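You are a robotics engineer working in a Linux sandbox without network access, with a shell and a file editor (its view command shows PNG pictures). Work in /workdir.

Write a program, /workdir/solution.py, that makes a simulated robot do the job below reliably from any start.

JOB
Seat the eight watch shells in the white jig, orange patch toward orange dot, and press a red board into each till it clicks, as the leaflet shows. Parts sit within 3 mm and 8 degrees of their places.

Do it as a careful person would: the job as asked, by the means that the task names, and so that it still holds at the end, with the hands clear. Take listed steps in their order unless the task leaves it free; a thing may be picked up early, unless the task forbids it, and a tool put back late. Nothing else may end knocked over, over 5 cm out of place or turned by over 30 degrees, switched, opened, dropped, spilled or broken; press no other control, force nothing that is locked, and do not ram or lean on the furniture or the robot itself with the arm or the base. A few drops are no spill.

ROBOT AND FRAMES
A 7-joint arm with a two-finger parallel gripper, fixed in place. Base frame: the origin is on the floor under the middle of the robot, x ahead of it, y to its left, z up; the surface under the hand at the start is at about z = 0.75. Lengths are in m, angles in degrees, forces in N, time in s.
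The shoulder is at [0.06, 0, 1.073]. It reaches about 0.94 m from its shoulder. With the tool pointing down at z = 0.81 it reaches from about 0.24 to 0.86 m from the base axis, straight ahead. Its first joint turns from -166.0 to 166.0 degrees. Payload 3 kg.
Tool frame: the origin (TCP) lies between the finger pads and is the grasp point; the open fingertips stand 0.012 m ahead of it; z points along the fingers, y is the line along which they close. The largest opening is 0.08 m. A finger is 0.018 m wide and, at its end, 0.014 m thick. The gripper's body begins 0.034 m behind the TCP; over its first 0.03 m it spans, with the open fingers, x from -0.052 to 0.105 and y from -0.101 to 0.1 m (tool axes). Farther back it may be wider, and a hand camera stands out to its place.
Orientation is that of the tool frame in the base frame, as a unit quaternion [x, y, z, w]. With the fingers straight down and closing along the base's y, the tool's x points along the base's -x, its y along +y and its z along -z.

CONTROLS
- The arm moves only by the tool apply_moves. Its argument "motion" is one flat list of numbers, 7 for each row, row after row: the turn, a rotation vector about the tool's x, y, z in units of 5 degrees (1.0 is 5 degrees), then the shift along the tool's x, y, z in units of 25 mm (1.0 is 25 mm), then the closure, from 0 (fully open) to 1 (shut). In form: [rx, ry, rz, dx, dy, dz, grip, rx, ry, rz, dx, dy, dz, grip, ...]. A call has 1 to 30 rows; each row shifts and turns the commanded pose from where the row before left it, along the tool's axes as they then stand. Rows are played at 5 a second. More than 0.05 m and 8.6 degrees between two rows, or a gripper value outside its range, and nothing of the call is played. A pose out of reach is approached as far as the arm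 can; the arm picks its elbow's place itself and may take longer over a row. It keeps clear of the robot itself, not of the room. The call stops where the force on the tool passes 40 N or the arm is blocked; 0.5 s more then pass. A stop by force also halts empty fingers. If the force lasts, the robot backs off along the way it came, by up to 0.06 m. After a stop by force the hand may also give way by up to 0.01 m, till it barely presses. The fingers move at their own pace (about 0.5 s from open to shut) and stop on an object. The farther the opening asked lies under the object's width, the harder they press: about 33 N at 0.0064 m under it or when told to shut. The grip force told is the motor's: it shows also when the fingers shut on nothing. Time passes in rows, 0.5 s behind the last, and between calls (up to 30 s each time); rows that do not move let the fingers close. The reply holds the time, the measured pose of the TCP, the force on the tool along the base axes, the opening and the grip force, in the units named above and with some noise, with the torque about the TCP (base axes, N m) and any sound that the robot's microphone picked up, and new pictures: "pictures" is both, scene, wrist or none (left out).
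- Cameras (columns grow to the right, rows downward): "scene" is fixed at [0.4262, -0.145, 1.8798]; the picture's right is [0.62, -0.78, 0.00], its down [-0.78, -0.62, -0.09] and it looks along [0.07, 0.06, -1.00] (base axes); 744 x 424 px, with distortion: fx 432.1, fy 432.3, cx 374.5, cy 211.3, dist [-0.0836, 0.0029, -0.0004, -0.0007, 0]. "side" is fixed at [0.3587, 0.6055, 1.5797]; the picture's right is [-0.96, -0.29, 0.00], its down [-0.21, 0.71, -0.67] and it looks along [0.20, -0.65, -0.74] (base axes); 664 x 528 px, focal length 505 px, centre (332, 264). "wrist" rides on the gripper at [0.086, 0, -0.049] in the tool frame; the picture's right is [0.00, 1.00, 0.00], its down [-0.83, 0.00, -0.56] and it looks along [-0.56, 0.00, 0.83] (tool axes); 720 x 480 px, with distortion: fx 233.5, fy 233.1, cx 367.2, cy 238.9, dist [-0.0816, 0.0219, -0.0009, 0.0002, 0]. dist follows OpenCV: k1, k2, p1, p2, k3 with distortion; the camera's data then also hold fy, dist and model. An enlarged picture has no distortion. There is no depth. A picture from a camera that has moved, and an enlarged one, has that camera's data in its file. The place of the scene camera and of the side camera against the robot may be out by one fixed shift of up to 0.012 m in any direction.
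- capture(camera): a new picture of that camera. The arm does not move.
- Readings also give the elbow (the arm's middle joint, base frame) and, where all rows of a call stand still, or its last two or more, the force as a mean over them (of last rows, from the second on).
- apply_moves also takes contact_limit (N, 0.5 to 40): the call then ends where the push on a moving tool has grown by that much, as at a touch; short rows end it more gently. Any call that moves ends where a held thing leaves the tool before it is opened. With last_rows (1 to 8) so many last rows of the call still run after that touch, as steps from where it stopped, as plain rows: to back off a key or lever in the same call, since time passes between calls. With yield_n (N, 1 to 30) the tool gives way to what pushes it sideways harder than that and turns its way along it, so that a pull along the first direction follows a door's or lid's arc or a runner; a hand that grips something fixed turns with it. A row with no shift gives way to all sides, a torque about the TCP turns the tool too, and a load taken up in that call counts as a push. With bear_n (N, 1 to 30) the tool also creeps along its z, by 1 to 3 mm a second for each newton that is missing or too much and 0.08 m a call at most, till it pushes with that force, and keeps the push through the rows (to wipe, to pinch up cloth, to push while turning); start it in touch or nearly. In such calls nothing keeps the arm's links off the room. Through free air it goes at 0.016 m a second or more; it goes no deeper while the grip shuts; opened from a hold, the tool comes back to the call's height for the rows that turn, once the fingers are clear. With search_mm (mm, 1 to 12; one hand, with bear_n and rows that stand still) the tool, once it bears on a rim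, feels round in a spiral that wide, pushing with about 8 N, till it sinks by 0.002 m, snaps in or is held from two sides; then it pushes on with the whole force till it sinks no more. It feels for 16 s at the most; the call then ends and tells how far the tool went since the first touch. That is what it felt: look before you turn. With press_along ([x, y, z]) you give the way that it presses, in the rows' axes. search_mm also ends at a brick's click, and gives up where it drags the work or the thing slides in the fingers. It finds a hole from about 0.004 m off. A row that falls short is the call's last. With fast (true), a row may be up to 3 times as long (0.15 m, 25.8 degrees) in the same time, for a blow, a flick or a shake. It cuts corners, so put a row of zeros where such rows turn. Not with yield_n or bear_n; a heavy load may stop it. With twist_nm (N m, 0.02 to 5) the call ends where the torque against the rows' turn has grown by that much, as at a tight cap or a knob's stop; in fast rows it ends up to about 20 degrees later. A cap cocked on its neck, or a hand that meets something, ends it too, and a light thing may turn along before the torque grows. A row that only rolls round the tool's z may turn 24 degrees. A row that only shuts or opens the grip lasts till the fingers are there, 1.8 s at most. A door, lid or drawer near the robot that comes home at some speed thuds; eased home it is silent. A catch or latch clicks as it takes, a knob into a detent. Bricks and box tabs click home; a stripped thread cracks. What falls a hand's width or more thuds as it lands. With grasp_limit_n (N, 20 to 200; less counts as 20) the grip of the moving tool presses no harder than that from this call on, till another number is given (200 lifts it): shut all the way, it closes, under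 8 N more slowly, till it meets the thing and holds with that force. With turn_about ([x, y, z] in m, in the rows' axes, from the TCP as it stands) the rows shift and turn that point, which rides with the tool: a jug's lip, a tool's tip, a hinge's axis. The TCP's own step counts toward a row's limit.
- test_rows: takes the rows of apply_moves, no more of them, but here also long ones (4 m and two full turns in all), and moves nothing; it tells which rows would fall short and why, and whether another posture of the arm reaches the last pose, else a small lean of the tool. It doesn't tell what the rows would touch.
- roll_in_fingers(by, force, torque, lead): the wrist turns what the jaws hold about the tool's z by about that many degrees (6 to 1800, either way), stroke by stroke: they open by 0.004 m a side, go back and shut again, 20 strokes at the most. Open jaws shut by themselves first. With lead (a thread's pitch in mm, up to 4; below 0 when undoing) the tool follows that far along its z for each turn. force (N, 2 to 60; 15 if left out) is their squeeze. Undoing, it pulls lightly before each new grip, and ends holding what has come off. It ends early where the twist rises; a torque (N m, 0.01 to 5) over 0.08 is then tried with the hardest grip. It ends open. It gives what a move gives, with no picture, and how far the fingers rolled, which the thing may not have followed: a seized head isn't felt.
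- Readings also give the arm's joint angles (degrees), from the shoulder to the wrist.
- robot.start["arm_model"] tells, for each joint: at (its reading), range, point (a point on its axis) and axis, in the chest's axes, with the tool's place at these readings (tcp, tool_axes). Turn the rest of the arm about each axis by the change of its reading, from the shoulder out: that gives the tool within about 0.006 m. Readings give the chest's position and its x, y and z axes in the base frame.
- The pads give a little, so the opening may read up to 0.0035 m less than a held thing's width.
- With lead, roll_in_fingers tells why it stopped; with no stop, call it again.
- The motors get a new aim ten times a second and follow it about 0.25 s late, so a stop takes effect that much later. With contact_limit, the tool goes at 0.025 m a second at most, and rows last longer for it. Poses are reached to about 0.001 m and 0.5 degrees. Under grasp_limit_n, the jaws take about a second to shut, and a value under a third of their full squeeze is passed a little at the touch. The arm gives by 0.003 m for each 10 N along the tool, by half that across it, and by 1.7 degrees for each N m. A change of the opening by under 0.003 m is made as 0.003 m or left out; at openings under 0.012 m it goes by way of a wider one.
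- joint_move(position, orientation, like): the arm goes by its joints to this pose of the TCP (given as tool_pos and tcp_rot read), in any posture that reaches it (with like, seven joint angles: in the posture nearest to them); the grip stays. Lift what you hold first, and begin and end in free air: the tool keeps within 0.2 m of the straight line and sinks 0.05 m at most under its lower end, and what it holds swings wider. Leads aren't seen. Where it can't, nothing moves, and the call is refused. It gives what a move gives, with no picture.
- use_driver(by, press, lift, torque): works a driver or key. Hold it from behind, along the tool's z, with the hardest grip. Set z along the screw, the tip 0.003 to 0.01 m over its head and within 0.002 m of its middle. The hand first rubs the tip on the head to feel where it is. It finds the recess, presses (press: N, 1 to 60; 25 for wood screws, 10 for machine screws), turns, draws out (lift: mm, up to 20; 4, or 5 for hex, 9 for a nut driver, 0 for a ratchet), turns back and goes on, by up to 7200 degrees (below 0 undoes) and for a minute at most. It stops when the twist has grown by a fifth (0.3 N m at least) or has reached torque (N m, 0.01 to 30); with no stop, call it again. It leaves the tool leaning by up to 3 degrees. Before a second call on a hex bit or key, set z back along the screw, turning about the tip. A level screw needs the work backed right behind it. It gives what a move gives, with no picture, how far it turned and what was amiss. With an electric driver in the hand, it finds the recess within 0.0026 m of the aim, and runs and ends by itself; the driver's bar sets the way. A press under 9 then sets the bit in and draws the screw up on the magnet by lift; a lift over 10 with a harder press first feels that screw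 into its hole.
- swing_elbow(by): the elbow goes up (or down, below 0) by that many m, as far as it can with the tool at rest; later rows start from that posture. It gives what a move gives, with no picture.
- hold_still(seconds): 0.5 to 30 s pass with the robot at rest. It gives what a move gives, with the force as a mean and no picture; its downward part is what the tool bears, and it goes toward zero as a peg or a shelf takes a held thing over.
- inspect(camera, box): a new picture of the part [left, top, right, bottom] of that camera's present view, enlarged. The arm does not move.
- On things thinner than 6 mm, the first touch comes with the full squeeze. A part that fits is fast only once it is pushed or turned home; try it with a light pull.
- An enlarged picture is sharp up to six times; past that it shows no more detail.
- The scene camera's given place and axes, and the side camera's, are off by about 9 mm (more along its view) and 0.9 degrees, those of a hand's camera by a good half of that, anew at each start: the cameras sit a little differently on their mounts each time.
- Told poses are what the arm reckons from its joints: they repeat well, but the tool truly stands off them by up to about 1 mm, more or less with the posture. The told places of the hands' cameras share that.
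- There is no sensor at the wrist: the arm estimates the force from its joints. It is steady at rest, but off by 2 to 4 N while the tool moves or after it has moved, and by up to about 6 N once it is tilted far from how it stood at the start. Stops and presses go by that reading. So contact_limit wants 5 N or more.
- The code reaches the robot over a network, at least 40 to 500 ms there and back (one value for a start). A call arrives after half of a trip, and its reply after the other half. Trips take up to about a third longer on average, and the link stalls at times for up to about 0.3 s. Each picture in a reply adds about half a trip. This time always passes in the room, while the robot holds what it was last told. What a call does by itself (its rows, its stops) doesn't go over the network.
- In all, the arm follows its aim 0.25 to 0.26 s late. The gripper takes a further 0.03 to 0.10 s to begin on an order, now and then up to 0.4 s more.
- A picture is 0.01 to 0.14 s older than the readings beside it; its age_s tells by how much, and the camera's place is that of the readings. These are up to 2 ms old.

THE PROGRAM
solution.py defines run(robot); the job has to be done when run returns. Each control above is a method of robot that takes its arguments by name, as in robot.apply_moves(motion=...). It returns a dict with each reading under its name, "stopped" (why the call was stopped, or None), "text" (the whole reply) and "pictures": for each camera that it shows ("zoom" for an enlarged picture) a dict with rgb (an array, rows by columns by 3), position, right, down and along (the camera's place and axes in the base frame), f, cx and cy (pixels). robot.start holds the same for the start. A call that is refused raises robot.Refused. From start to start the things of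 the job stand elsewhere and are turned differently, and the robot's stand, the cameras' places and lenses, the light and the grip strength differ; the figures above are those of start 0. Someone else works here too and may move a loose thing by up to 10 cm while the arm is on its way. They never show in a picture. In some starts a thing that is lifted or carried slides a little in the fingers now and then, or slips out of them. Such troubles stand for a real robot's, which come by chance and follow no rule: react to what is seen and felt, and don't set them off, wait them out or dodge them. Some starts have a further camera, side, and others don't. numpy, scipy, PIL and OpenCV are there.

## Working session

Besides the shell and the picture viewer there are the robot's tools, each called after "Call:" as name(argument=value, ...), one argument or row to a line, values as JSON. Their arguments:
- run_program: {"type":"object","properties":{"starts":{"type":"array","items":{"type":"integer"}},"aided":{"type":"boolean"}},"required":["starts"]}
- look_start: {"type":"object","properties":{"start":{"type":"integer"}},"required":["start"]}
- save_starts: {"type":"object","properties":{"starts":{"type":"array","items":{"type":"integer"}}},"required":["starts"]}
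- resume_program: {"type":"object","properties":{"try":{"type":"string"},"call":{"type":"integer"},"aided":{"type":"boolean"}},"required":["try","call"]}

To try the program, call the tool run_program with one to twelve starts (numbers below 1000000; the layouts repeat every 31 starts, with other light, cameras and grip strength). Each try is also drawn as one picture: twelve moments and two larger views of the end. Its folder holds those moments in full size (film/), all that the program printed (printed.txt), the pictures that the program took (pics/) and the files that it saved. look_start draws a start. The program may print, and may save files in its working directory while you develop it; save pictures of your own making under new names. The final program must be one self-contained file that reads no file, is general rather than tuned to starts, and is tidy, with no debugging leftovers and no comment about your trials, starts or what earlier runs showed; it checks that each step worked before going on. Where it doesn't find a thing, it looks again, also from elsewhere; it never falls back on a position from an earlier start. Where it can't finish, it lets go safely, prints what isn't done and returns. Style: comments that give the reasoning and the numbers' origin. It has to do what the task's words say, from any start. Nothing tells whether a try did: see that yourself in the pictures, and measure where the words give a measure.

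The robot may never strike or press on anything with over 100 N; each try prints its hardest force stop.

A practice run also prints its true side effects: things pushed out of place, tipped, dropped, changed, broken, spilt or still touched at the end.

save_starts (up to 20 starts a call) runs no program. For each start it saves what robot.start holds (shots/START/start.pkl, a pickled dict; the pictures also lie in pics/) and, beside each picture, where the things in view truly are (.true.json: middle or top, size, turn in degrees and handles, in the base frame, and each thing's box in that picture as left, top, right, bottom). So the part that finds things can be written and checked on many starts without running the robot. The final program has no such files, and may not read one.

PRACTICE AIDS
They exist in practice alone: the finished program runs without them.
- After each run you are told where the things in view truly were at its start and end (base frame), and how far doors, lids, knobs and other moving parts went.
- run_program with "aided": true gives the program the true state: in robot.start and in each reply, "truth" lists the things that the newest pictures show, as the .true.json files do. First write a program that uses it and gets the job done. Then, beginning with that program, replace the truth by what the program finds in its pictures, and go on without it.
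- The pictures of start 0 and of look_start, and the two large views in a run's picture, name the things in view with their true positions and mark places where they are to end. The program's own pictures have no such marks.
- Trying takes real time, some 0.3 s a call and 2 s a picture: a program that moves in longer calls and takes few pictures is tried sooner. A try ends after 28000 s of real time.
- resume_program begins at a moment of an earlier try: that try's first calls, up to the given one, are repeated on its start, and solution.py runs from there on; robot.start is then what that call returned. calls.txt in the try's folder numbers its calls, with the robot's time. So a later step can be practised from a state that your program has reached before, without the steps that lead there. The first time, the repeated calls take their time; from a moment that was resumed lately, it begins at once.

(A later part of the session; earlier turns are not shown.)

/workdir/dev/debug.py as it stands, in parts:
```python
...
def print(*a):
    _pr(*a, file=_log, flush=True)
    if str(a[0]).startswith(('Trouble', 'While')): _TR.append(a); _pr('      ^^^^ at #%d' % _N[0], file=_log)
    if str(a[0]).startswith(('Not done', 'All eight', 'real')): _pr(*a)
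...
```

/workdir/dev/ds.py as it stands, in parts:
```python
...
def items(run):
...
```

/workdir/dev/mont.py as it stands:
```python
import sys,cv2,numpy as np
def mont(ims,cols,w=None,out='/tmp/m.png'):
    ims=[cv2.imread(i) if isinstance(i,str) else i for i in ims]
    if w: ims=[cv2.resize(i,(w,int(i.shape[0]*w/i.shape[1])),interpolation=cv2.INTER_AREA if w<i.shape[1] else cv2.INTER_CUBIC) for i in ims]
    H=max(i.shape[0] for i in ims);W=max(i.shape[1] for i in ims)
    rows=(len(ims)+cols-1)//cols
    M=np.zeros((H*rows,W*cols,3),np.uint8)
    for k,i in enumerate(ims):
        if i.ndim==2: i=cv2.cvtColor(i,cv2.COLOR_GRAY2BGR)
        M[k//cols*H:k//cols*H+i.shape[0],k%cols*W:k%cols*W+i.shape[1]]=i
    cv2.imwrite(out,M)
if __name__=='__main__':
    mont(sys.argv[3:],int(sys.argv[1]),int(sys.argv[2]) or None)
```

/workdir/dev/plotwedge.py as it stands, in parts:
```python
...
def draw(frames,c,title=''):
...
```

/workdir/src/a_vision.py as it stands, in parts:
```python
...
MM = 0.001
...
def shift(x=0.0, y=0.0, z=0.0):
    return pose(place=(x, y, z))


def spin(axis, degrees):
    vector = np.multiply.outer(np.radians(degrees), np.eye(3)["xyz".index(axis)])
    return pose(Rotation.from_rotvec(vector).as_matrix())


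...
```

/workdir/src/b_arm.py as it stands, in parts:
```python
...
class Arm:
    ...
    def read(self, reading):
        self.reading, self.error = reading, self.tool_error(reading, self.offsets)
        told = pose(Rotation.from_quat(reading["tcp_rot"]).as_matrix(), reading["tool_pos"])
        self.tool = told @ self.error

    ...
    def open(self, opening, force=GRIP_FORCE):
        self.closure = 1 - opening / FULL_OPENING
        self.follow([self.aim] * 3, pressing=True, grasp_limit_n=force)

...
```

Call:
run_program(
  starts=[1002,1000,1013,436,1026,1029,429,430,426,420],
)

```text
start 1002: the program ran to its end; ended at 937 s after 625 calls; force stops 0; side effects: none; picture: runs/059_start1002/film.png
truly, at the start (base frame, m): bare watch shell middle [0.533, 0.548, 0.759], turned -95.0 degrees; bare watch shell middle [0.516, 0.476, 0.759], turned -102.0 degrees; bare watch shell middle [0.587, 0.536, 0.759], turned 67.0 degrees; bare watch shell middle [0.571, 0.464, 0.759], turned -105.0 degrees; bare watch shell middle [0.642, 0.524, 0.759], turned -114.0 degrees; bare watch shell middle [0.626, 0.451, 0.759], turned 81.0 degrees; bare watch shell middle [0.697, 0.511, 0.759], turned -104.0 degrees; bare watch shell middle [0.68, 0.439, 0.759], turned -93.0 degrees; red watch board middle [0.732, -0.219, 0.769], turned -21.0 degrees; red watch board middle [0.441, -0.172, 0.761], turned -19.0 degrees; red watch board middle [0.717, 0.127, 0.761], turned -166.0 degrees; red watch board middle [0.675, -0.3, 0.767], turned -82.0 degrees; red watch board middle [0.706, 0.195, 0.765], turned 6.0 degrees; red watch board middle [0.837, -0.211, 0.764], turned -79.0 degrees; red watch board middle [0.64, 0.0, 0.773], turned 27.0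 degrees; red watch board middle [0.465, -0.092, 0.761], turned 67.0 degrees
truly, at the end (base frame, m): bare watch shell middle [0.645, 0.258, 0.771], turned -90.0 degrees; bare watch shell middle [0.645, 0.118, 0.771], turned -90.0 degrees; bare watch shell middle [0.575, 0.189, 0.771], turned -90.0 degrees; bare watch shell middle [0.646, 0.189, 0.771], turned -90.0 degrees; bare watch shell middle [0.576, 0.117, 0.771], turned -90.0 degrees; bare watch shell middle [0.576, 0.258, 0.771], turned -90.0 degrees; bare watch shell middle [0.576, 0.047, 0.771], turned -90.0 degrees; bare watch shell middle [0.646, 0.048, 0.771], turned -90.0 degrees; red watch board middle [0.567, 0.181, 0.781], turned -90.0 degrees; red watch board middle [0.638, 0.251, 0.781], turned -90.0 degrees; red watch board middle [0.568, 0.11, 0.781], turned -90.0 degrees; red watch board middle [0.568, 0.251, 0.781], turned -90.0 degrees; red watch board middle [0.637, 0.111, 0.781], turned -90.0 degrees; red watch board middle [0.568, 0.04, 0.781], turned -90.0 degrees; red watch board middle [0.638, 0.181, 0.781], turned -90.0 degrees; red watch board middle [0.638, 0.041, 0.781], turned -90.0 degrees
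All eight shells are seated, and each board has clicked home.
real 723 cpu 26 troubles 0

start 1000: the program ran to its end; ended at 914 s after 600 calls; force stops 0; side effects: none; picture: runs/059_start1000/film.png
truly, at the start (base frame, m): bare watch shell middle [0.55, 0.358, 0.759], turned -81.0 degrees; bare watch shell middle [0.553, 0.284, 0.759], turned -88.0 degrees; bare watch shell middle [0.606, 0.36, 0.759], turned 81.0 degrees; bare watch shell middle [0.609, 0.286, 0.759], turned -90.0 degrees; bare watch shell middle [0.662, 0.362, 0.759], turned -99.0 degrees; bare watch shell middle [0.665, 0.288, 0.759], turned 96.0 degrees; bare watch shell middle [0.718, 0.364, 0.759], turned -89.0 degrees; bare watch shell middle [0.721, 0.29, 0.759], turned -78.0 degrees; red watch board middle [0.693, -0.094, 0.772], turned 7.0 degrees; red watch board middle [0.727, -0.163, 0.761], turned -106.0 degrees; red watch board middle [0.636, -0.02, 0.774], turned -4.0 degrees; red watch board middle [0.639, -0.25, 0.773], turned 154.0 degrees; red watch board middle [0.698, -0.406, 0.762], turned 105.0 degrees; red watch board middle [0.893, -0.271, 0.761], turned 153.0 degrees; red watch board middle [0.543, -0.135, 0.761], turned 38.0 degrees; red watch board middle [0.781, -0.035, 0.761], turned -91.0 degrees
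truly, at the end (base frame, m): bare watch shell middle [0.626, 0.088, 0.771], turned -90.0 degrees; bare watch shell middle [0.696, -0.052, 0.771], turned -90.0 degrees; bare watch shell middle [0.625, 0.018, 0.771], turned -90.0 degrees; bare watch shell middle [0.695, 0.019, 0.771], turned -90.0 degrees; bare watch shell middle [0.695, 0.088, 0.771], turned -89.0 degrees; bare watch shell middle [0.625, 0.159, 0.771], turned -91.0 degrees; bare watch shell middle [0.625, -0.052, 0.771], turned -90.0 degrees; bare watch shell middle [0.696, 0.158, 0.771], turned -90.0 degrees; red watch board middle [0.688, 0.151, 0.781], turned -90.0 degrees; red watch board middle [0.688, 0.011, 0.781], turned -90.0 degrees; red watch board middle [0.687, 0.081, 0.781], turned -90.0 degrees; red watch board middle [0.618, 0.081, 0.781], turned -90.0 degrees; red watch board middle [0.618, 0.011, 0.781], turned -90.0 degrees; red watch board middle [0.618, -0.059, 0.781], turned -90.0 degrees; red watch board middle [0.618, 0.151, 0.781], turned -90.0 degrees; red watch board middle [0.688, -0.059, 0.781], turned -90.0 degrees
All eight shells are seated, and each board has clicked home.
real 694 cpu 30 troubles 0

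start 1013: the program ran to its end; ended at 1123 s after 725 calls; force stops 0; side effects: none; picture: runs/059_start1013/film.png
truly, at the start (base frame, m): bare watch shell middle [0.479, 0.35, 0.759], turned -86.0 degrees; bare watch shell middle [0.475, 0.276, 0.759], turned -92.0 degrees; bare watch shell middle [0.535, 0.347, 0.759], turned 76.0 degrees; bare watch shell middle [0.531, 0.273, 0.759], turned -95.0 degrees; bare watch shell middle [0.591, 0.345, 0.759], turned -104.0 degrees; bare watch shell middle [0.587, 0.271, 0.759], turned 91.0 degrees; bare watch shell middle [0.647, 0.342, 0.759], turned -94.0 degrees; bare watch shell middle [0.643, 0.268, 0.759], turned -83.0 degrees; red watch board middle [0.591, 0.067, 0.773], turned -123.0 degrees; red watch board middle [0.626, -0.18, 0.762], turned 30.0 degrees; red watch board middle [0.683, -0.465, 0.765], turned 112.0 degrees; red watch board middle [0.498, -0.168, 0.761], turned 60.0 degrees; red watch board middle [0.756, -0.276, 0.765], turned 4.0 degrees; red watch board middle [0.486, -0.401, 0.761], turned -113.0 degrees; red watch board middle [0.751, -0.06, 0.761], turned -168.0 degrees; red watch board middle [0.516, -0.485, 0.762], turned 59.0 degrees
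truly, at the end (base frame, m): bare watch shell middle [0.645, -0.032, 0.771], turned -90.0 degrees; bare watch shell middle [0.575, -0.032, 0.771], turned -90.0 degrees; bare watch shell middle [0.645, 0.038, 0.771], turned -90.0 degrees; bare watch shell middle [0.646, -0.102, 0.771], turned -90.0 degrees; bare watch shell middle [0.645, 0.109, 0.771], turned -90.0 degrees; bare watch shell middle [0.575, 0.039, 0.771], turned -90.0 degrees; bare watch shell middle [0.575, -0.103, 0.771], turned -90.0 degrees; bare watch shell middle [0.575, 0.108, 0.771], turned -90.0 degrees; red watch board middle [0.638, 0.101, 0.781], turned -90.0 degrees; red watch board middle [0.568, -0.11, 0.781], turned -90.0 degrees; red watch board middle [0.567, 0.1, 0.781], turned -90.0 degrees; red watch board middle [0.568, 0.031, 0.781], turned -90.0 degrees; red watch board middle [0.567, -0.04, 0.781], turned -90.0 degrees; red watch board middle [0.638, -0.04, 0.781], turned -90.0 degrees; red watch board middle [0.638, -0.11, 0.781], turned -90.0 degrees; red watch board middle [0.638, 0.03, 0.781], turned -90.0 degrees
All eight shells are seated, and each board has clicked home.
real 831 cpu 33 troubles 0

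start 436: the program ran to its end; ended at 1001 s after 637 calls; force stops 0; side effects: none; picture: runs/059_start436/film.png
truly, at the start (base frame, m): bare watch shell middle [0.492, 0.37, 0.759], turned -68.0 degrees; bare watch shell middle [0.511, 0.299, 0.759], turned -75.0 degrees; bare watch shell middle [0.546, 0.384, 0.759], turned 94.0 degrees; bare watch shell middle [0.566, 0.313, 0.759], turned -77.0 degrees; bare watch shell middle [0.601, 0.399, 0.759], turned -86.0 degrees; bare watch shell middle [0.62, 0.328, 0.759], turned 109.0 degrees; bare watch shell middle [0.655, 0.413, 0.759], turned -77.0 degrees; bare watch shell middle [0.674, 0.342, 0.759], turned -65.0 degrees; red watch board middle [0.807, -0.421, 0.761], turned 76.0 degrees; red watch board middle [0.529, -0.073, 0.761], turned -155.0 degrees; red watch board middle [0.643, -0.136, 0.762], turned -37.0 degrees; red watch board middle [0.728, -0.165, 0.763], turned -32.0 degrees; red watch board middle [0.558, 0.033, 0.767], turned 30.0 degrees; red watch board middle [0.52, -0.235, 0.761], turned 53.0 degrees; red watch board middle [0.697, -0.328, 0.765], turned -21.0 degrees; red watch board middle [0.676, -0.008, 0.773], turned 157.0 degrees
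truly, at the end (base frame, m): bare watch shell middle [0.626, 0.088, 0.771], turned -90.0 degrees; bare watch shell middle [0.695, 0.018, 0.771], turned -89.0 degrees; bare watch shell middle [0.695, -0.052, 0.771], turned -90.0 degrees; bare watch shell middle [0.695, 0.088, 0.771], turned -90.0 degrees; bare watch shell middle [0.696, 0.158, 0.771], turned -90.0 degrees; bare watch shell middle [0.625, 0.158, 0.771], turned -90.0 degrees; bare watch shell middle [0.626, -0.052, 0.771], turned -90.0 degrees; bare watch shell middle [0.625, 0.018, 0.771], turned -90.0 degrees; red watch board middle [0.618, 0.081, 0.781], turned -90.0 degrees; red watch board middle [0.687, 0.011, 0.781], turned -90.0 degrees; red watch board middle [0.688, 0.15, 0.781], turned -91.0 degrees; red watch board middle [0.618, -0.06, 0.781], turned -90.0 degrees; red watch board middle [0.618, 0.15, 0.781], turned -90.0 degrees; red watch board middle [0.688, -0.059, 0.781], turned -90.0 degrees; red watch board middle [0.617, 0.011, 0.781], turned -90.0 degrees; red watch board middle [0.687, 0.081, 0.781], turned -91.0 degrees
All eight shells are seated, and each board has clicked home.
real 760 cpu 23 troubles 0

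start 1026: the program ran to its end; ended at 1208 s after 706 calls; force stops 0; side effects: none; picture: runs/059_start1026/film.png
truly, at the start (base frame, m): bare watch shell middle [0.206, 0.678, 0.759], turned -28.0 degrees; bare watch shell middle [0.266, 0.635, 0.759], turned -35.0 degrees; bare watch shell middle [0.239, 0.724, 0.759], turned 133.0 degrees; bare watch shell middle [0.299, 0.68, 0.759], turned -38.0 degrees; bare watch shell middle [0.271, 0.769, 0.759], turned -47.0 degrees; bare watch shell middle [0.331, 0.726, 0.759], turned 148.0 degrees; bare watch shell middle [0.304, 0.814, 0.759], turned -37.0 degrees; bare watch shell middle [0.364, 0.771, 0.759], turned -26.0 degrees; red watch board middle [0.604, 0.549, 0.761], turned 104.0 degrees; red watch board middle [0.714, 0.053, 0.762], turned -97.0 degrees; red watch board middle [0.91, 0.215, 0.773], turned -101.0 degrees; red watch board middle [0.626, 0.473, 0.774], turned 145.0 degrees; red watch board middle [0.593, 0.276, 0.761], turned -166.0 degrees; red watch board middle [0.665, 0.115, 0.762], turned 127.0 degrees; red watch board middle [0.629, 0.361, 0.773], turned -179.0 degrees; red watch board middle [0.794, 0.298, 0.765], turned 13.0 degrees
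truly, at the end (base frame, m): bare watch shell middle [0.585, 0.469, 0.771], turned -45.0 degrees; bare watch shell middle [0.486, 0.568, 0.771], turned -45.0 degrees; bare watch shell middle [0.536, 0.518, 0.771], turned -45.0 degrees; bare watch shell middle [0.437, 0.519, 0.771], turned -45.0 degrees; bare watch shell middle [0.486, 0.469, 0.771], turned -45.0 degrees; bare watch shell middle [0.634, 0.42, 0.771], turned -45.0 degrees; bare watch shell middle [0.585, 0.371, 0.771], turned -45.0 degrees; bare watch shell middle [0.536, 0.42, 0.771], turned -45.0 degrees; red watch board middle [0.436, 0.508, 0.781], turned -45.0 degrees; red watch board middle [0.536, 0.507, 0.781], turned -45.0 degrees; red watch board middle [0.535, 0.409, 0.781], turned -45.0 degrees; red watch board middle [0.584, 0.458, 0.781], turned -45.0 degrees; red watch board middle [0.634, 0.409, 0.781], turned -45.0 degrees; red watch board middle [0.486, 0.458, 0.781], turned -45.0 degrees; red watch board middle [0.486, 0.558, 0.781], turned -45.0 degrees; red watch board middle [0.585, 0.36, 0.781], turned -45.0 degrees
All eight shells are seated, and each board has clicked home.
real 849 cpu 42 troubles 2

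start 1029: the program ran to its end; ended at 1112 s after 646 calls; force stops 0; side effects: none; picture: runs/059_start1029/film.png
truly, at the start (base frame, m): bare watch shell middle [0.469, 0.48, 0.759], turned -98.0 degrees; bare watch shell middle [0.449, 0.409, 0.759], turned -105.0 degrees; bare watch shell middle [0.523, 0.465, 0.759], turned 64.0 degrees; bare watch shell middle [0.503, 0.393, 0.759], turned -108.0 degrees; bare watch shell middle [0.577, 0.45, 0.759], turned -117.0 degrees; bare watch shell middle [0.557, 0.378, 0.759], turned 78.0 degrees; bare watch shell middle [0.631, 0.434, 0.759], turned -107.0 degrees; bare watch shell middle [0.611, 0.363, 0.759], turned -96.0 degrees; red watch board middle [0.476, -0.093, 0.761], turned 173.0 degrees; red watch board middle [0.58, -0.42, 0.761], turned 79.0 degrees; red watch board middle [0.678, -0.274, 0.768], turned -129.0 degrees; red watch board middle [0.686, -0.373, 0.762], turned 143.0 degrees; red watch board middle [0.721, -0.024, 0.761], turned -158.0 degrees; red watch board middle [0.557, -0.133, 0.762], turned 63.0 degrees; red watch board middle [0.772, -0.419, 0.761], turned -90.0 degrees; red watch board middle [0.632, -0.094, 0.772], turned -120.0 degrees
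truly, at the end (base frame, m): bare watch shell middle [0.575, 0.089, 0.771], turned -90.0 degrees; bare watch shell middle [0.576, -0.052, 0.771], turned -90.0 degrees; bare watch shell middle [0.576, 0.018, 0.771], turned -90.0 degrees; bare watch shell middle [0.646, 0.088, 0.771], turned -90.0 degrees; bare watch shell middle [0.646, 0.158, 0.771], turned -90.0 degrees; bare watch shell middle [0.645, -0.053, 0.771], turned -90.0 degrees; bare watch shell middle [0.575, 0.158, 0.771], turned -90.0 degrees; bare watch shell middle [0.645, 0.018, 0.771], turned -90.0 degrees; red watch board middle [0.637, -0.06, 0.781], turned -90.0 degrees; red watch board middle [0.567, 0.151, 0.781], turned -90.0 degrees; red watch board middle [0.638, 0.081, 0.781], turned -90.0 degrees; red watch board middle [0.638, 0.01, 0.781], turned -91.0 degrees; red watch board middle [0.567, 0.081, 0.781], turned -90.0 degrees; red watch board middle [0.568, -0.059, 0.781], turned -90.0 degrees; red watch board middle [0.568, 0.01, 0.781], turned -90.0 degrees; red watch board middle [0.638, 0.151, 0.781], turned -91.0 degrees
All eight shells are seated, and each board has clicked home.
real 819 cpu 75 troubles 1

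start 429: the program ran to its end; ended at 999 s after 641 calls; force stops 0; side effects: none; picture: runs/059_start429/film.png
truly, at the start (base frame, m): bare watch shell middle [0.536, 0.522, 0.759], turned -90.0 degrees; bare watch shell middle [0.527, 0.448, 0.759], turned -97.0 degrees; bare watch shell middle [0.592, 0.515, 0.759], turned 72.0 degrees; bare watch shell middle [0.582, 0.441, 0.759], turned -100.0 degrees; bare watch shell middle [0.647, 0.508, 0.759], turned -108.0 degrees; bare watch shell middle [0.638, 0.434, 0.759], turned 86.0 degrees; bare watch shell middle [0.703, 0.5, 0.759], turned -99.0 degrees; bare watch shell middle [0.694, 0.427, 0.759], turned -88.0 degrees; red watch board middle [0.629, 0.087, 0.773], turned -78.0 degrees; red watch board middle [0.624, -0.022, 0.761], turned 165.0 degrees; red watch board middle [0.696, 0.162, 0.772], turned 176.0 degrees; red watch board middle [0.802, -0.05, 0.762], turned -174.0 degrees; red watch board middle [0.616, -0.204, 0.767], turned -153.0 degrees; red watch board middle [0.858, 0.05, 0.761], turned -82.0 degrees; red watch board middle [0.72, 0.01, 0.773], turned 76.0 degrees; red watch board middle [0.691, -0.314, 0.761], turned -128.0 degrees
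truly, at the end (base frame, m): bare watch shell middle [0.745, 0.118, 0.771], turned -90.0 degrees; bare watch shell middle [0.746, 0.188, 0.771], turned -90.0 degrees; bare watch shell middle [0.675, 0.118, 0.771], turned -90.0 degrees; bare watch shell middle [0.745, 0.258, 0.771], turned -90.0 degrees; bare watch shell middle [0.675, 0.257, 0.771], turned -90.0 degrees; bare watch shell middle [0.675, 0.188, 0.771], turned -90.0 degrees; bare watch shell middle [0.676, 0.048, 0.771], turned -90.0 degrees; bare watch shell middle [0.746, 0.048, 0.771], turned -90.0 degrees; red watch board middle [0.738, 0.111, 0.781], turned -90.0 degrees; red watch board middle [0.667, 0.111, 0.781], turned -90.0 degrees; red watch board middle [0.668, 0.25, 0.781], turned -89.0 degrees; red watch board middle [0.738, 0.181, 0.781], turned -90.0 degrees; red watch board middle [0.667, 0.18, 0.781], turned -90.0 degrees; red watch board middle [0.668, 0.041, 0.781], turned -90.0 degrees; red watch board middle [0.737, 0.25, 0.781], turned -90.0 degrees; red watch board middle [0.738, 0.041, 0.781], turned -90.0 degrees
All eight shells are seated, and each board has clicked home.
real 763 cpu 24 troubles 0

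start 430: the program ran to its end; ended at 1003 s after 599 calls; force stops 0; side effects: none; picture: runs/059_start430/film.png
truly, at the start (base frame, m): bare watch shell middle [0.085, 0.682, 0.759], turned -33.0 degrees; bare watch shell middle [0.141, 0.634, 0.759], turned -40.0 degrees; bare watch shell middle [0.121, 0.725, 0.759], turned 129.0 degrees; bare watch shell middle [0.177, 0.677, 0.759], turned -43.0 degrees; bare watch shell middle [0.157, 0.767, 0.759], turned -51.0 degrees; bare watch shell middle [0.214, 0.719, 0.759], turned 143.0 degrees; bare watch shell middle [0.194, 0.81, 0.759], turned -42.0 degrees; bare watch shell middle [0.25, 0.762, 0.759], turned -31.0 degrees; red watch board middle [0.85, 0.264, 0.761], turned -128.0 degrees; red watch board middle [0.71, 0.176, 0.765], turned 121.0 degrees; red watch board middle [0.594, 0.279, 0.765], turned 140.0 degrees; red watch board middle [0.65, 0.551, 0.761], turned -125.0 degrees; red watch board middle [0.617, 0.434, 0.761], turned 49.0 degrees; red watch board middle [0.541, 0.365, 0.765], turned -66.0 degrees; red watch board middle [0.517, 0.582, 0.772], turned 135.0 degrees; red watch board middle [0.795, 0.336, 0.769], turned 95.0 degrees
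truly, at the end (base frame, m): bare watch shell middle [0.365, 0.589, 0.771], turned -45.0 degrees; bare watch shell middle [0.515, 0.54, 0.771], turned -45.0 degrees; bare watch shell middle [0.563, 0.49, 0.771], turned -45.0 degrees; bare watch shell middle [0.464, 0.589, 0.771], turned -44.0 degrees; bare watch shell middle [0.415, 0.639, 0.771], turned -45.0 degrees; bare watch shell middle [0.415, 0.54, 0.771], turned -45.0 degrees; bare watch shell middle [0.514, 0.441, 0.771], turned -45.0 degrees; bare watch shell middle [0.465, 0.49, 0.771], turned -45.0 degrees; red watch board middle [0.415, 0.529, 0.781], turned -46.0 degrees; red watch board middle [0.563, 0.479, 0.781], turned -45.0 degrees; red watch board middle [0.365, 0.579, 0.781], turned -45.0 degrees; red watch board middle [0.464, 0.578, 0.781], turned -45.0 degrees; red watch board middle [0.415, 0.628, 0.781], turned -45.0 degrees; red watch board middle [0.465, 0.48, 0.781], turned -45.0 degrees; red watch board middle [0.514, 0.529, 0.781], turned -45.0 degrees; red watch board middle [0.514, 0.43, 0.781], turned -45.0 degrees
All eight shells are seated, and each board has clicked home.
real 742 cpu 31 troubles 0

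start 426: the program ran to its end; ended at 1269 s after 728 calls; force stops 0; side effects: none; picture: runs/059_start426/film.png
truly, at the start (base frame, m): bare watch shell middle [0.579, 0.317, 0.759], turned -61.0 degrees; bare watch shell middle [0.605, 0.249, 0.759], turned -68.0 degrees; bare watch shell middle [0.631, 0.338, 0.759], turned 101.0 degrees; bare watch shell middle [0.658, 0.269, 0.759], turned -71.0 degrees; bare watch shell middle [0.683, 0.358, 0.759], turned -80.0 degrees; bare watch shell middle [0.71, 0.289, 0.759], turned 115.0 degrees; bare watch shell middle [0.735, 0.378, 0.759], turned -70.0 degrees; bare watch shell middle [0.762, 0.309, 0.759], turned -59.0 degrees; red watch board middle [0.624, -0.476, 0.762], turned -173.0 degrees; red watch board middle [0.577, -0.13, 0.773], turned -136.0 degrees; red watch board middle [0.591, -0.233, 0.761], turned 46.0 degrees; red watch board middle [0.79, -0.174, 0.761], turned 50.0 degrees; red watch board middle [0.794, -0.432, 0.771], turned 24.0 degrees; red watch board middle [0.594, -0.351, 0.768], turned -53.0 degrees; red watch board middle [0.696, -0.22, 0.766], turned 2.0 degrees; red watch board middle [0.518, -0.467, 0.761], turned 110.0 degrees
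truly, at the end (base frame, m): bare watch shell middle [0.696, -0.152, 0.771], turned -90.0 degrees; bare watch shell middle [0.695, -0.012, 0.771], turned -90.0 degrees; bare watch shell middle [0.625, -0.012, 0.771], turned -90.0 degrees; bare watch shell middle [0.694, -0.082, 0.771], turned -90.0 degrees; bare watch shell middle [0.625, 0.058, 0.771], turned -90.0 degrees; bare watch shell middle [0.694, 0.058, 0.771], turned -90.0 degrees; bare watch shell middle [0.625, -0.152, 0.771], turned -90.0 degrees; bare watch shell middle [0.626, -0.082, 0.771], turned -90.0 degrees; red watch board middle [0.686, -0.09, 0.781], turned -92.0 degrees; red watch board middle [0.687, -0.019, 0.781], turned -90.0 degrees; red watch board middle [0.618, -0.09, 0.781], turned -90.0 degrees; red watch board middle [0.687, 0.051, 0.781], turned -90.0 degrees; red watch board middle [0.688, -0.159, 0.781], turned -90.0 degrees; red watch board middle [0.617, 0.051, 0.781], turned -90.0 degrees; red watch board middle [0.617, -0.159, 0.781], turned -90.0 degrees; red watch board middle [0.617, -0.02, 0.781], turned -90.0 degrees
All eight shells are seated, and each board has clicked home.
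real 935 cpu 107 troubles 2

start 420: the program ran to its end; ended at 1007 s after 586 calls; force stops 0; side effects: none; picture: runs/059_start420/film.png
truly, at the start (base frame, m): bare watch shell middle [0.496, 0.455, 0.759], turned -102.0 degrees; bare watch shell middle [0.472, 0.385, 0.759], turned -109.0 degrees; bare watch shell middle [0.549, 0.436, 0.759], turned 60.0 degrees; bare watch shell middle [0.525, 0.366, 0.759], turned -111.0 degrees; bare watch shell middle [0.602, 0.418, 0.759], turned -120.0 degrees; bare watch shell middle [0.578, 0.348, 0.759], turned 75.0 degrees; bare watch shell middle [0.655, 0.4, 0.759], turned -111.0 degrees; bare watch shell middle [0.631, 0.33, 0.759], turned -100.0 degrees; red watch board middle [0.541, -0.147, 0.761], turned 90.0 degrees; red watch board middle [0.537, -0.214, 0.761], turned 86.0 degrees; red watch board middle [0.531, -0.001, 0.773], turned -137.0 degrees; red watch board middle [0.705, -0.399, 0.771], turned -46.0 degrees; red watch board middle [0.457, -0.14, 0.761], turned 146.0 degrees; red watch board middle [0.768, -0.444, 0.764], turned -60.0 degrees; red watch board middle [0.515, -0.383, 0.763], turned -146.0 degrees; red watch board middle [0.713, -0.031, 0.761], turned -172.0 degrees
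truly, at the end (base frame, m): bare watch shell middle [0.574, 0.088, 0.771], turned -90.0 degrees; bare watch shell middle [0.575, -0.052, 0.771], turned -90.0 degrees; bare watch shell middle [0.575, 0.018, 0.771], turned -89.0 degrees; bare watch shell middle [0.645, 0.087, 0.771], turned -90.0 degrees; bare watch shell middle [0.645, 0.158, 0.771], turned -90.0 degrees; bare watch shell middle [0.645, -0.052, 0.771], turned -90.0 degrees; bare watch shell middle [0.575, 0.157, 0.771], turned -90.0 degrees; bare watch shell middle [0.645, 0.018, 0.771], turned -90.0 degrees; red watch board middle [0.638, -0.06, 0.781], turned -90.0 degrees; red watch board middle [0.637, 0.01, 0.781], turned -90.0 degrees; red watch board middle [0.638, 0.151, 0.781], turned -90.0 degrees; red watch board middle [0.568, 0.01, 0.781], turned -90.0 degrees; red watch board middle [0.568, 0.15, 0.781], turned -90.0 degrees; red watch board middle [0.567, -0.059, 0.781], turned -90.0 degrees; red watch board middle [0.637, 0.08, 0.781], turned -90.0 degrees; red watch board middle [0.567, 0.081, 0.781], turned -90.0 degrees
All eight shells are seated, and each board has clicked home.
real 738 cpu 24 troubles 0
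```

```bash
cd /workdir; for d in runs/059_*; do echo "== $d"; grep -h "calibrate\|Trouble\|While\|@@" $d/log.txt | cut -c1-170; done; cat > dev/tries.py <<'E'
import sys,glob,re
import numpy as np
for pat in sys.argv[1:]:
    n={'shell':[], 'board':[]}; off={'shell':[], 'board':[]}; fs=[]
    for f in glob.glob('runs/%s_*/log.txt'%pat):
        if pat=='058' and '1002' in f: continue
        for blk in open(f).read().split('======== ')[1:]:
            k=blk.split()[0]; c=blk.count('find_seat')
            if c: n[k].append(c)
            fs+=[[float(x) for x in m.split()][:2] for m in re.findall(r'find_seat vs nest \[(.*?)\]',blk) if k=='shell']
    print(pat,{k:np.bincount(v).tolist() for k,v in n.items()},'seat shift sd',np.sqrt(np.mean(np.square(fs),0)).round(2))
E
python3 dev/tries.py 055 058 059
```

```text
== runs/059_start1000
  45.5 #24    calibrate corr [ 0.03  0.1  -0.34] [ 2.55  7.87 -9.22] jig [659.6  53.6 761.9] yaw -89.9 tilt 0.0 offsets [ 0.   -0.01  0.04  0.03  0.02  0.    0.  ]
@@  147.9 WEDGED [ 66.7 -31.    0.2] yaw 86.1 tilt 5.4 n [-5.3  0.3] [[([-0.0, -0.0, -0.0], [0.0, 0.0, 4.0], 20), ([0.0, 0.0, 10.0], [0.0, -21.0, 0.0], 20), ([9.0, 0.0, 5
@@  167.7 ease [0. 0. 0.] [0. 0. 4.] calls 12 went [-0.1  0.6  0.1] turn 4 w 2.7 grip 26.9
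@@  194.2 ease [ 0.  0. 10.] [ -0. -21.   0.] calls 17 went [-5.4  4.9 19.6] turn 21 w 2.7 grip 26.6
@@  201.5 ease [9. 0. 5.] [0. 0. 0.] calls 5 went [8.4 1.1 3.3] turn 0 w 2.7 grip 27.2
@@  231.3 WEDGED [140.4  25.1  -0.5] yaw 96.7 tilt 1.3 n [-1.2  0.3] [[([18.0, 0.0, 0.0], [-0.0, -0.0, -6.0], 5)], [([-18.0, -0.0, -0.0], [-0.0, -0.0, -7.0], 20), ([0.0, 
@@  239.7 ease [18.  0.  0.] [ 0.  0. -6.] calls 5 went [9.9 0.6 1.3] turn 6 w 2.7 grip 27.5
== runs/059_start1002
  40.5 #23    calibrate corr [ 0.01 -0.24 -0.04] [3.38 4.5  2.45] jig [609.7 153.9 761.9] yaw -89.8 tilt 0.0 offsets [ 0.   -0.01  0.05 -0.18  0.52  0.43  0.  ]
@@  486.4 NOFIT nest 7 shell slack 0 axis 89.8 tilt 167.8 cam 102.2 strain 0.0 [  0.18  23.72  22.12 -68.36]
@@  838.1 NOFIT nest 7 board slack 0 axis 89.4 tilt 156.3 cam 71.2 strain inf [   0.17   38.91   -1.5  -178.75]
== runs/059_start1013
  45.7 #24    calibrate corr [-0.11 -0.08  0.16] [ 0.58 -7.71  4.88] jig [609.8   2.9 762.1] yaw -90.0 tilt 0.0 offsets [ 0.   -0.    0.08  0.02 -0.04 -0.03  0.  ]
@@  136.0 WEDGED [-66.   -8.8  -0.3] yaw -33.1 tilt 2.3 n [-2.1  0.9] [[([-14.0, 12.0, 0.0], [0.0, 0.0, 0.0], 8)], [([-18.0, -0.0, -0.0], [0.0, 0.0, 33.0], 20), ([0.0, 0.
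@@  176.1 ease [-14.  12.   0.] [0. 0. 0.] calls 24 went [ 7.2 12.6 -3.5] turn 1 w 2.9 grip 30.9
@@  194.5 WEDGED [-58.7   0.3   0.9] yaw -31.8 tilt 5.2 n [-4.1 -3.2] [[([-17.0, 5.0, 0.0], [-0.0, -0.0, -10.0], 10)], [([-0.0, -0.0, -0.0], [0.0, 0.0, 32.0], 20), ([0.0,
@@  224.9 ease [-17.   5.   0.] [  0.   0. -10.] calls 18 went [-4.9  0.9  1.2] turn 9 w 2.9 grip 31.2
@@  243.1 WEDGED [-61.    5.    3.4] yaw -38.3 tilt 0.8 n [-0.7 -0.4] [[([-17.0, -7.0, 0.0], [0.0, 0.0, 0.0], 5)], [([-18.0, -0.0, -0.0], [0.0, 0.0, 38.0], 20), ([0.0, 0.
@@  262.1 ease [-17.  -7.   0.] [0. 0. 0.] calls 11 went [-0.7 -0.   0.2] turn 1 w 2.6 grip 31.4
@@  280.1 WEDGED [-61.5   5.    3.1] yaw -37.8 tilt 0.8 n [-0.7 -0.5] [[([-17.0, -7.0, 0.0], [0.0, 0.0, 0.0], 5)], [([-18.0, -0.0, -0.0], [0.0, 0.0, 38.0], 20), ([0.0, 0.
@@  344.7 ease [-18.  -0.   0.] [ 0.  0. 38.] calls 39 went [-17.4  12.2   1. ] turn 40 w 2.6 grip 30.9
@@  363.6 ease [ 0.  0. 10.] [ -0. -25.   0.] calls 12 went [-0.5 -0.1 19.7] turn 17 w 2.6 grip 31.1
@@  369.5 ease [9. 0. 5.] [0. 0. 0.] calls 4 went [ 6.7 -0.8  1. ] turn 2 w 2.6 grip 31.1
== runs/059_start1026
  39.4 #21    calibrate corr [-0.07 -0.06  0.4 ] [ 5.77  0.44 -9.07] jig [536.1 468.7 762. ] yaw -45.1 tilt 0.0 offsets [ 0.   -0.   -0.02 -0.04 -0.04  0.    0.  ]
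@@  129.9 WEDGED [69.1 61.9  0.5] yaw -170.1 tilt 4.4 n [ 2.5 -3.5] [[([9.0, 15.0, 0.0], [0.0, 0.0, 10.0], 4)], [([18.0, 0.0, 0.0], [-0.0, -0.0, -10.0], 20), ([0.0, 0.0, 
@@  151.6 ease [ 9. 15.  0.] [ 0.  0. 10.] calls 13 went [7.6 9.3 3. ] turn 3 w 2.6 grip 31.3
@@  488.0 NOFIT nest 6 shell slack 0 axis 0.2 tilt 162.0 cam 72.0 strain inf [   0.14    2.59    5.   -141.14]
@@  573.8 NOFIT nest 7 shell slack 0 axis 0.1 tilt 149.8 cam 59.8 strain inf [   0.11   16.33  -11.73 -161.38]
Trouble: the board is no longer where it was.
@@  866.6 #498 REACH goal [679.6 402.5 855.4] yaw 55.2 tilt 22.3 [-0.011  1.1   80.554 22.63 ] ['joint angles: [30.1, 77.8, 3.7, 25.6, 4.1, 97.6, -21.6]', 'out of reach, 
Trouble: the way leads out of reach.
@@ 1052.1 NOFIT nest 6 board slack 0 axis 88.6 tilt 146.1 cam 60.6 strain inf [  0.15  48.29  -1.64 166.78]
== runs/059_start1029
  41.5 #22    calibrate corr [-0.36 -0.08  0.11] [-0.42  3.17  6.89] jig [610.3  52.9 762. ] yaw -90.0 tilt 0.0 offsets [ 0.   -0.02 -0.01 -0.01 -0.07 -0.05  0.  ]
@@  216.1 WEDGED [144.8  33.    0.1] yaw -29.9 tilt 0.7 n [-0.7  0. ] [[([18.0, 0.0, 0.0], [0.0, 0.0, 6.0], 6)], [([-18.0, -0.0, -0.0], [0.0, 0.0, 30.0], 20), ([0.0, 0.0,
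@@  227.8 ease [18. -0.  0.] [0. 0. 6.] calls 7 went [12.1  2.3  0.6] turn 6 w 2.5 grip 28.7
Trouble: the board is no longer where it was.
@@  931.1 NOFIT nest 6 board slack 0 axis 89.5 tilt 136.7 cam 50.2 strain inf [   0.11   42.35  -37.04 -179.56]
@@ 1022.6 NOFIT nest 7 board slack 0 axis 0.5 tilt 159.0 cam 69.0 strain 0.0 [  0.19  36.36  22.89 -15.21]
== runs/059_start420
  46.4 #22    calibrate corr [ 0.05  0.11 -0.25] [ 2.97 -8.33 -0.31] jig [609.7  53.2 762.1] yaw -90.0 tilt 0.0 offsets [ 0.    0.01 -0.05  0.    0.02  0.04  0.  ]
@@  159.4 WEDGED [ 54.1 -67.9  -0.2] yaw -46.7 tilt 1.3 n [0.4 1.2] [[([0.0, -18.0, 0.0], [0.0, 0.0, 0.0], 6)], [([18.0, 0.0, 0.0], [-0.0, -0.0, -43.0], 20), ([0.0, 0.0, 
@@  173.9 ease [  0. -18.   0.] [0. 0. 0.] calls 8 went [ 0.7 -8.2 -0.3] turn 0 w 2.5 grip 37.8
@@  819.8 NOFIT nest 6 board slack 0 axis 1.2 tilt 144.4 cam 54.5 strain 0.0 [ 0.19 44.23 28.75  5.74]
@@  909.0 NOFIT nest 7 board slack 0 axis 1.1 tilt 144.5 cam 54.5 strain 2.0 [ 0.19 51.97 22.63  3.92]
== runs/059_start426
  41.5 #22    calibrate corr [0.13 0.16 0.14] [ 1.76  0.11 11.72] jig [659.8 -45.9 762.1] yaw -89.9 tilt 0.0 offsets [ 0.   -0.    0.07  0.01 -0.07  0.04  0.  ]
@@  181.0 WEDGED [ 82.8 -72.   -0.2] yaw -46.0 tilt 0.4 n [0.3 0.2] [[([0.0, -18.0, 0.0], [0.0, 0.0, 0.0], 2)], [([18.0, 0.0, 0.0], [-0.0, -0.0, -44.0], 20), ([0.0, 0.0, 
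@@  186.3 ease [  0. -18.   0.] [0. 0. 0.] calls 3 went [ 0.7 -2.3  0. ] turn 0 w 2.7 grip 28.2
Trouble: the fingers didn't get hold of the shell.
Trouble: the shell is no longer where it was.
@@ 1168.3 NOFIT nest 7 board slack 0 axis 4.9 tilt 153.8 cam 115.8 strain 36.0 [  0.19  34.27  30.06 158.  ]
== runs/059_start429
  41.2 #22    calibrate corr [ 0.69 -0.51 -0.09] [ 0.67 -7.99  1.71] jig [710.3 153.2 762.1] yaw -90.0 tilt 0.0 offsets [ 0.    0.03 -0.01 -0.03 -0.06  0.03  0.  ]
@@  196.4 WEDGED [-0.5 -6.8 -0.1] yaw -93.7 tilt 1.6 n [-1.4 -0.6] [[([3.0, 18.0, 0.0], [-0.0, -0.0, -14.0], 9)], [([-18.0, -0.0, -0.0], [0.0, 0.0, 4.0], 20), ([0.0, 0.0,
@@  239.6 ease [ 3. 18.  0.] [  0.   0. -14.] calls 25 went [-1.5 10.1  4.6] turn 14 w 2.7 grip 30.9
== runs/059_start430
  42.4 #21    calibrate corr [-0.01  0.3   0.  ] [-0.7  -3.83 -4.13] jig [463.9 540.  762. ] yaw -45.0 tilt 0.0 offsets [ 0.   -0.    0.06 -0.01 -0.    0.01  0.  ]
@@  151.3 WEDGED [14.3 60.3 -0.8] yaw 179.9 tilt 0.6 n [ 0.1 -0.6] [[([-13.0, 13.0, 0.0], [0.0, 0.0, 16.0], 7)], [([18.0, 0.0, 0.0], [0.0, 0.0, 0.0], 20), ([0.0, 0.0, 10.
@@  176.1 ease [-13.  13.   0.] [ 0.  0. 16.] calls 14 went [-11.5   5.5   2.6] turn 16 w 2.5 grip 41.0
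@@  901.0 NOFIT nest 7 board slack 0 axis 88.9 tilt 138.7 cam 52.7 strain 18.0 [ 0.01  1.   76.17 27.87]
== runs/059_start436
  48.0 #25    calibrate corr [ 0.62 -0.91 -0.09] [-2.34 -0.45  2.52] jig [659.8  53.4 762. ] yaw -90.0 tilt 0.0 offsets [ 0.    0.01  0.01  0.01 -0.01  0.    0.  ]
@@  147.7 WEDGED [70.6 19.9  0. ] yaw -113.2 tilt 3.2 n [ 2.7 -1.7] [[([-0.0, -18.0, 0.0], [0.0, 0.0, 23.0], 18)], [([18.0, 0.0, 0.0], [0.0, 0.0, 23.0], 20), ([0.0, 0.0, 
@@  237.7 ease [ -0. -18.   0.] [ 0.  0. 23.] calls 54 went [  8.  -19.4   0.8] turn 23 w 2.6 grip 37.1
@@  264.5 WEDGED [68.9  3.2 -0.6] yaw -91.1 tilt 1.1 n [-1.   0.5] [[([6.0, -17.0, 0.0], [-0.0, -0.0, -10.0], 5)], [([-18.0, -0.0, -0.0], [0.0, 0.0, 1.0], 20), ([0.0, 0.0
@@  292.6 ease [  6. -17.   0.] [  0.   0. -10.] calls 16 went [-1.4 -5.   2.4] turn 10 w 2.6 grip 37.3
055 {'shell': [0, 95, 3], 'board': [0, 93, 3]} seat shift sd [0.23 0.3 ]
058 {'shell': [0, 83, 1], 'board': [0, 81, 3]} seat shift sd [0.14 0.23]
059 {'shell': [0, 76, 3, 1], 'board': [0, 76, 4]} seat shift sd [0.17 0.12]
```

```bash
cd /workdir && cp -r src src_059 && ls -d runs/*_start{12,43,74,105,136,167,198,229,353}* 2>/dev/null | tr '\n' ' '; grep "@@" runs/041_start353/log.txt | cut -c1-200 | head -40; ls dev; python3 - <<'E'
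import sys; sys.path.insert(0,'dev')
from plotwedge import *
F=lambda x,y,a: shift(x*MM,y*MM)@spin('z',a)
ims=[draw([F(69.1,-15,-79)],(0.07,-0.015))]
zs=sorted(glob.glob('runs/041_start353/pics/*_zoom.png'),key=lambda p:int(p.split('/')[-1].split('_')[0]))
ims+=[cv2.resize(cv2.imread(zs[i]),(900,600))[:,150:750] for i in (16,18,20,24,30)]
mont(ims,3,600)
E
```

```text
runs/010_start12 runs/011_start12 runs/013_start12 runs/014_start12 runs/015_start12 runs/016_start12 runs/017_start12 runs/018_start12 runs/020_start105 runs/020_start12 runs/020_start136 runs/020_start43 runs/020_start74 runs/022_start105 runs/022_start12 runs/022_start136 runs/022_start167 runs/022_start198 runs/022_start229 runs/022_start43 runs/022_start74 runs/023_start12 runs/023_start136 runs/023_start198 runs/023_start43 runs/024_start12 runs/024_start136 runs/024_start74 runs/025_start12 runs/027_start12 runs/041_start353 runs/055_start430 runs/055_start431 runs/055_start432 runs/055_start433 runs/055_start434 runs/055_start435 runs/055_start436 runs/059_start430 runs/059_start436 @@  126.5 WEDGED [ 69.1 -14.9  -0.6] yaw -78.7 tilt 3.7 n [3.4 1.3] [[([-0.0, 18.0, -0.0], [-0.0, -0.0, -11.0], 18)], [([18.0, 0.0, 0.0], [-0.0, -0.0, -11.0], 20), ([0.0, 0.0, 10.0], [0.0, 22.0, 0.0],
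@@  178.3 ease [-0. 18.  0.] [  0.   0. -11.] calls 30 went [-4.7 -3.7 -0.3] turn 11 w 2.8 grip 34.9
@@  198.3 WEDGED [ 69.  -17.1  -0.5] yaw -89.1 tilt 3.5 n [ 3.4 -0.8] [[([-0.0, 18.0, -0.0], [-0.0, -0.0, -1.0], 17)], [([18.0, 0.0, 0.0], [-0.0, -0.0, -1.0], 20), ([0.0, 0.0, 10.0], [0.0, 22.0, 0.0],
@@  216.3 ease [-0. 18.  0.] [ 0.  0. -1.] calls 10 went [0.  0.1 0. ] turn 0 w 2.7 grip 34.6
@@  234.3 WEDGED [ 68.9 -17.4  -0. ] yaw -89.6 tilt 3.5 n [ 3.4 -0.7] [[([-0.0, 18.0, -0.0], [-0.0, -0.0, -0.0], 17)], [([18.0, 0.0, 0.0], [-0.0, -0.0, -0.0], 20), ([0.0, 0.0, 10.0], [0.0, 23.0, 0.0],
@@  260.7 ease [18.  0.  0.] [ 0.  0. -0.] calls 15 went [ 0.9  0.3 -0.1] turn 1 w 2.7 grip 35.1
@@  308.7 ease [ 0.  0. 10.] [ 0. 23.  0.] calls 29 went [-0.3 -2.9  1.5] turn 22 w 2.7 grip 35.0
@@  325.2 ease [-9. -0.  5.] [0. 0. 0.] calls 10 went [-0.  -0.3 -0.2] turn 0 w 2.7 grip 34.9
@@  344.7 WEDGED [ 69.  -19.3  -0.4] yaw -95.4 tilt 3.7 n [ 3.4 -1.3] [[([-0.0, 18.0, -0.0], [0.0, 0.0, 5.0], 17)], [([18.0, 0.0, 0.0], [0.0, 0.0, 5.0], 20), ([0.0, 0.0, 10.0], [0.0, 22.0, 0.0], 20), 
@@  383.2 ease [18.  0.  0.] [0. 0. 5.] calls 22 went [ 4.   2.3 -0.3] turn 6 w 2.7 grip 35.2
@@  427.8 ease [ 0.  0. 10.] [ 0. 22.  0.] calls 27 went [-0.5 -3.   1.3] turn 22 w 2.5 grip 35.2
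@@  444.3 ease [-9. -0.  5.] [0. 0. 0.] calls 10 went [-0.  -0.1 -0.1] turn 0 w 2.7 grip 35.0
@@  463.4 WEDGED [ 69.  -19.5  -0.9] yaw -95.7 tilt 4.0 n [ 3.7 -1.5] [[([-0.0, 18.0, -0.0], [0.0, 0.0, 6.0], 17)], [([18.0, 0.0, 0.0], [0.0, 0.0, 6.0], 20), ([0.0, 0.0, 10.0], [0.0, 22.0, 0.0], 20), 
@@  499.6 ease [-0. 18.  0.] [0. 0. 6.] calls 21 went [3.2 2.4 0. ] turn 6 w 2.7 grip 34.8
@@  518.4 WEDGED [ 69.  -17.4  -0.3] yaw -89.8 tilt 3.6 n [ 3.5 -0.9] [[([0.0, 18.0, -0.0], [-0.0, -0.0, -0.0], 17)], [([18.0, 0.0, 0.0], [-0.0, -0.0, -0.0], 20), ([0.0, 0.0, 10.0], [0.0, 22.0, 0.0], 
@@  536.5 ease [ 0. 18.  0.] [ 0.  0. -0.] calls 10 went [0.  0.3 0. ] turn 1 w 2.7 grip 34.9
@@  554.8 WEDGED [ 68.9 -17.7  -0.2] yaw -90.3 tilt 3.7 n [ 3.6 -0.8] [[([0.0, 18.0, -0.0], [0.0, 0.0, 0.0], 17)], [([18.0, 0.0, 0.0], [0.0, 0.0, 0.0], 20), ([0.0, 0.0, 10.0], [0.0, 22.0, 0.0], 20), (
@@  577.9 ease [18.  0.  0.] [0. 0. 0.] calls 13 went [0.8 0.2 0.2] turn 1 w 2.7 grip 35.1
@@  619.1 ease [ 0.  0. 10.] [ 0. 22.  0.] calls 25 went [-0.1 -2.9  1.1] turn 23 w 2.5 grip 35.4
@@  635.5 ease [-9. -0.  5.] [0. 0. 0.] calls 10 went [-0.1 -0.1  0. ] turn 1 w 2.7 grip 34.6
@@  654.5 WEDGED [ 68.9 -19.5  -0.8] yaw -95.7 tilt 4.0 n [ 3.8 -1.3] [[([0.0, 18.0, -0.0], [0.0, 0.0, 6.0], 17)], [([18.0, 0.0, 0.0], [0.0, 0.0, 6.0], 20), ([0.0, 0.0, 10.0], [0.0, 22.0, 0.0], 20), (
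@@  692.9 ease [18.  0.  0.] [0. 0. 6.] calls 22 went [4.1 2.4 0. ] turn 7 w 2.7 grip 34.6
@@  740.9 ease [ 0.  0. 10.] [ 0. 22.  0.] calls 29 went [-0.3 -3.2  1.1] turn 22 w 2.7 grip 34.6
@@  757.5 ease [-9. -0.  5.] [0. 0. 0.] calls 10 went [-0.1  0.  -0.1] turn 1 w 2.7 grip 34.9
base.py
c317.py
cal.py
call.py
cams.py
chk1002.py
chk1002b.py
chk413.py
chkcal.py
chkcal2.py
chkcal3.py
chkcal4.py
chkcal5.py
chkjig.py
chkleaf.py
chkleaf2.py
cp.py
cv.py
cw.py
cx.py
debug.py
dots.png
ds.pkl
ds.py
dv.py
dv2.py
e1.py
e2.py
e3.py
e4.py
e5.py
e6.py
e7.py
e8.py
ed.py
ed10.py
ed11.py
ed12.py
ed13.py
ed14.py
ed15.py
ed16.py
ed17.py
ed18.py
ed9.py
exp1.py
fh.py
fitm.py
fl.sh
ga.py
gs.py
joint.py
k9.py
lf.py
lf2.py
mc.py
mc2.py
mc3.py
mc4.py
mc5.py
mc6.py
mc7.py
mont.py
odd.py
of.py
ov.py
pc.py
plotwedge.py
po.py
rg.py
rg2.py
rg3.py
sg.py
sg2.py
sh.py
sol.py
sol_old.py
solution_043.py
solution_047.py
sv.py
t1.py
t10.py
t11.py
t12.py
t13.py
t14.py
t2.py
t3.py
t4.py
t5.py
t6.py
t6b.py
t7.py
t7p.py
t8.py
t9.py
tb.py
tb2.py
tb3.py
tries.py
tv.py
ub.py
us.py
wl.sh
x.pngTraceback (most recent call last):
  File "<stdin>", line 6, in <module>
IndexError: list index out of range
```

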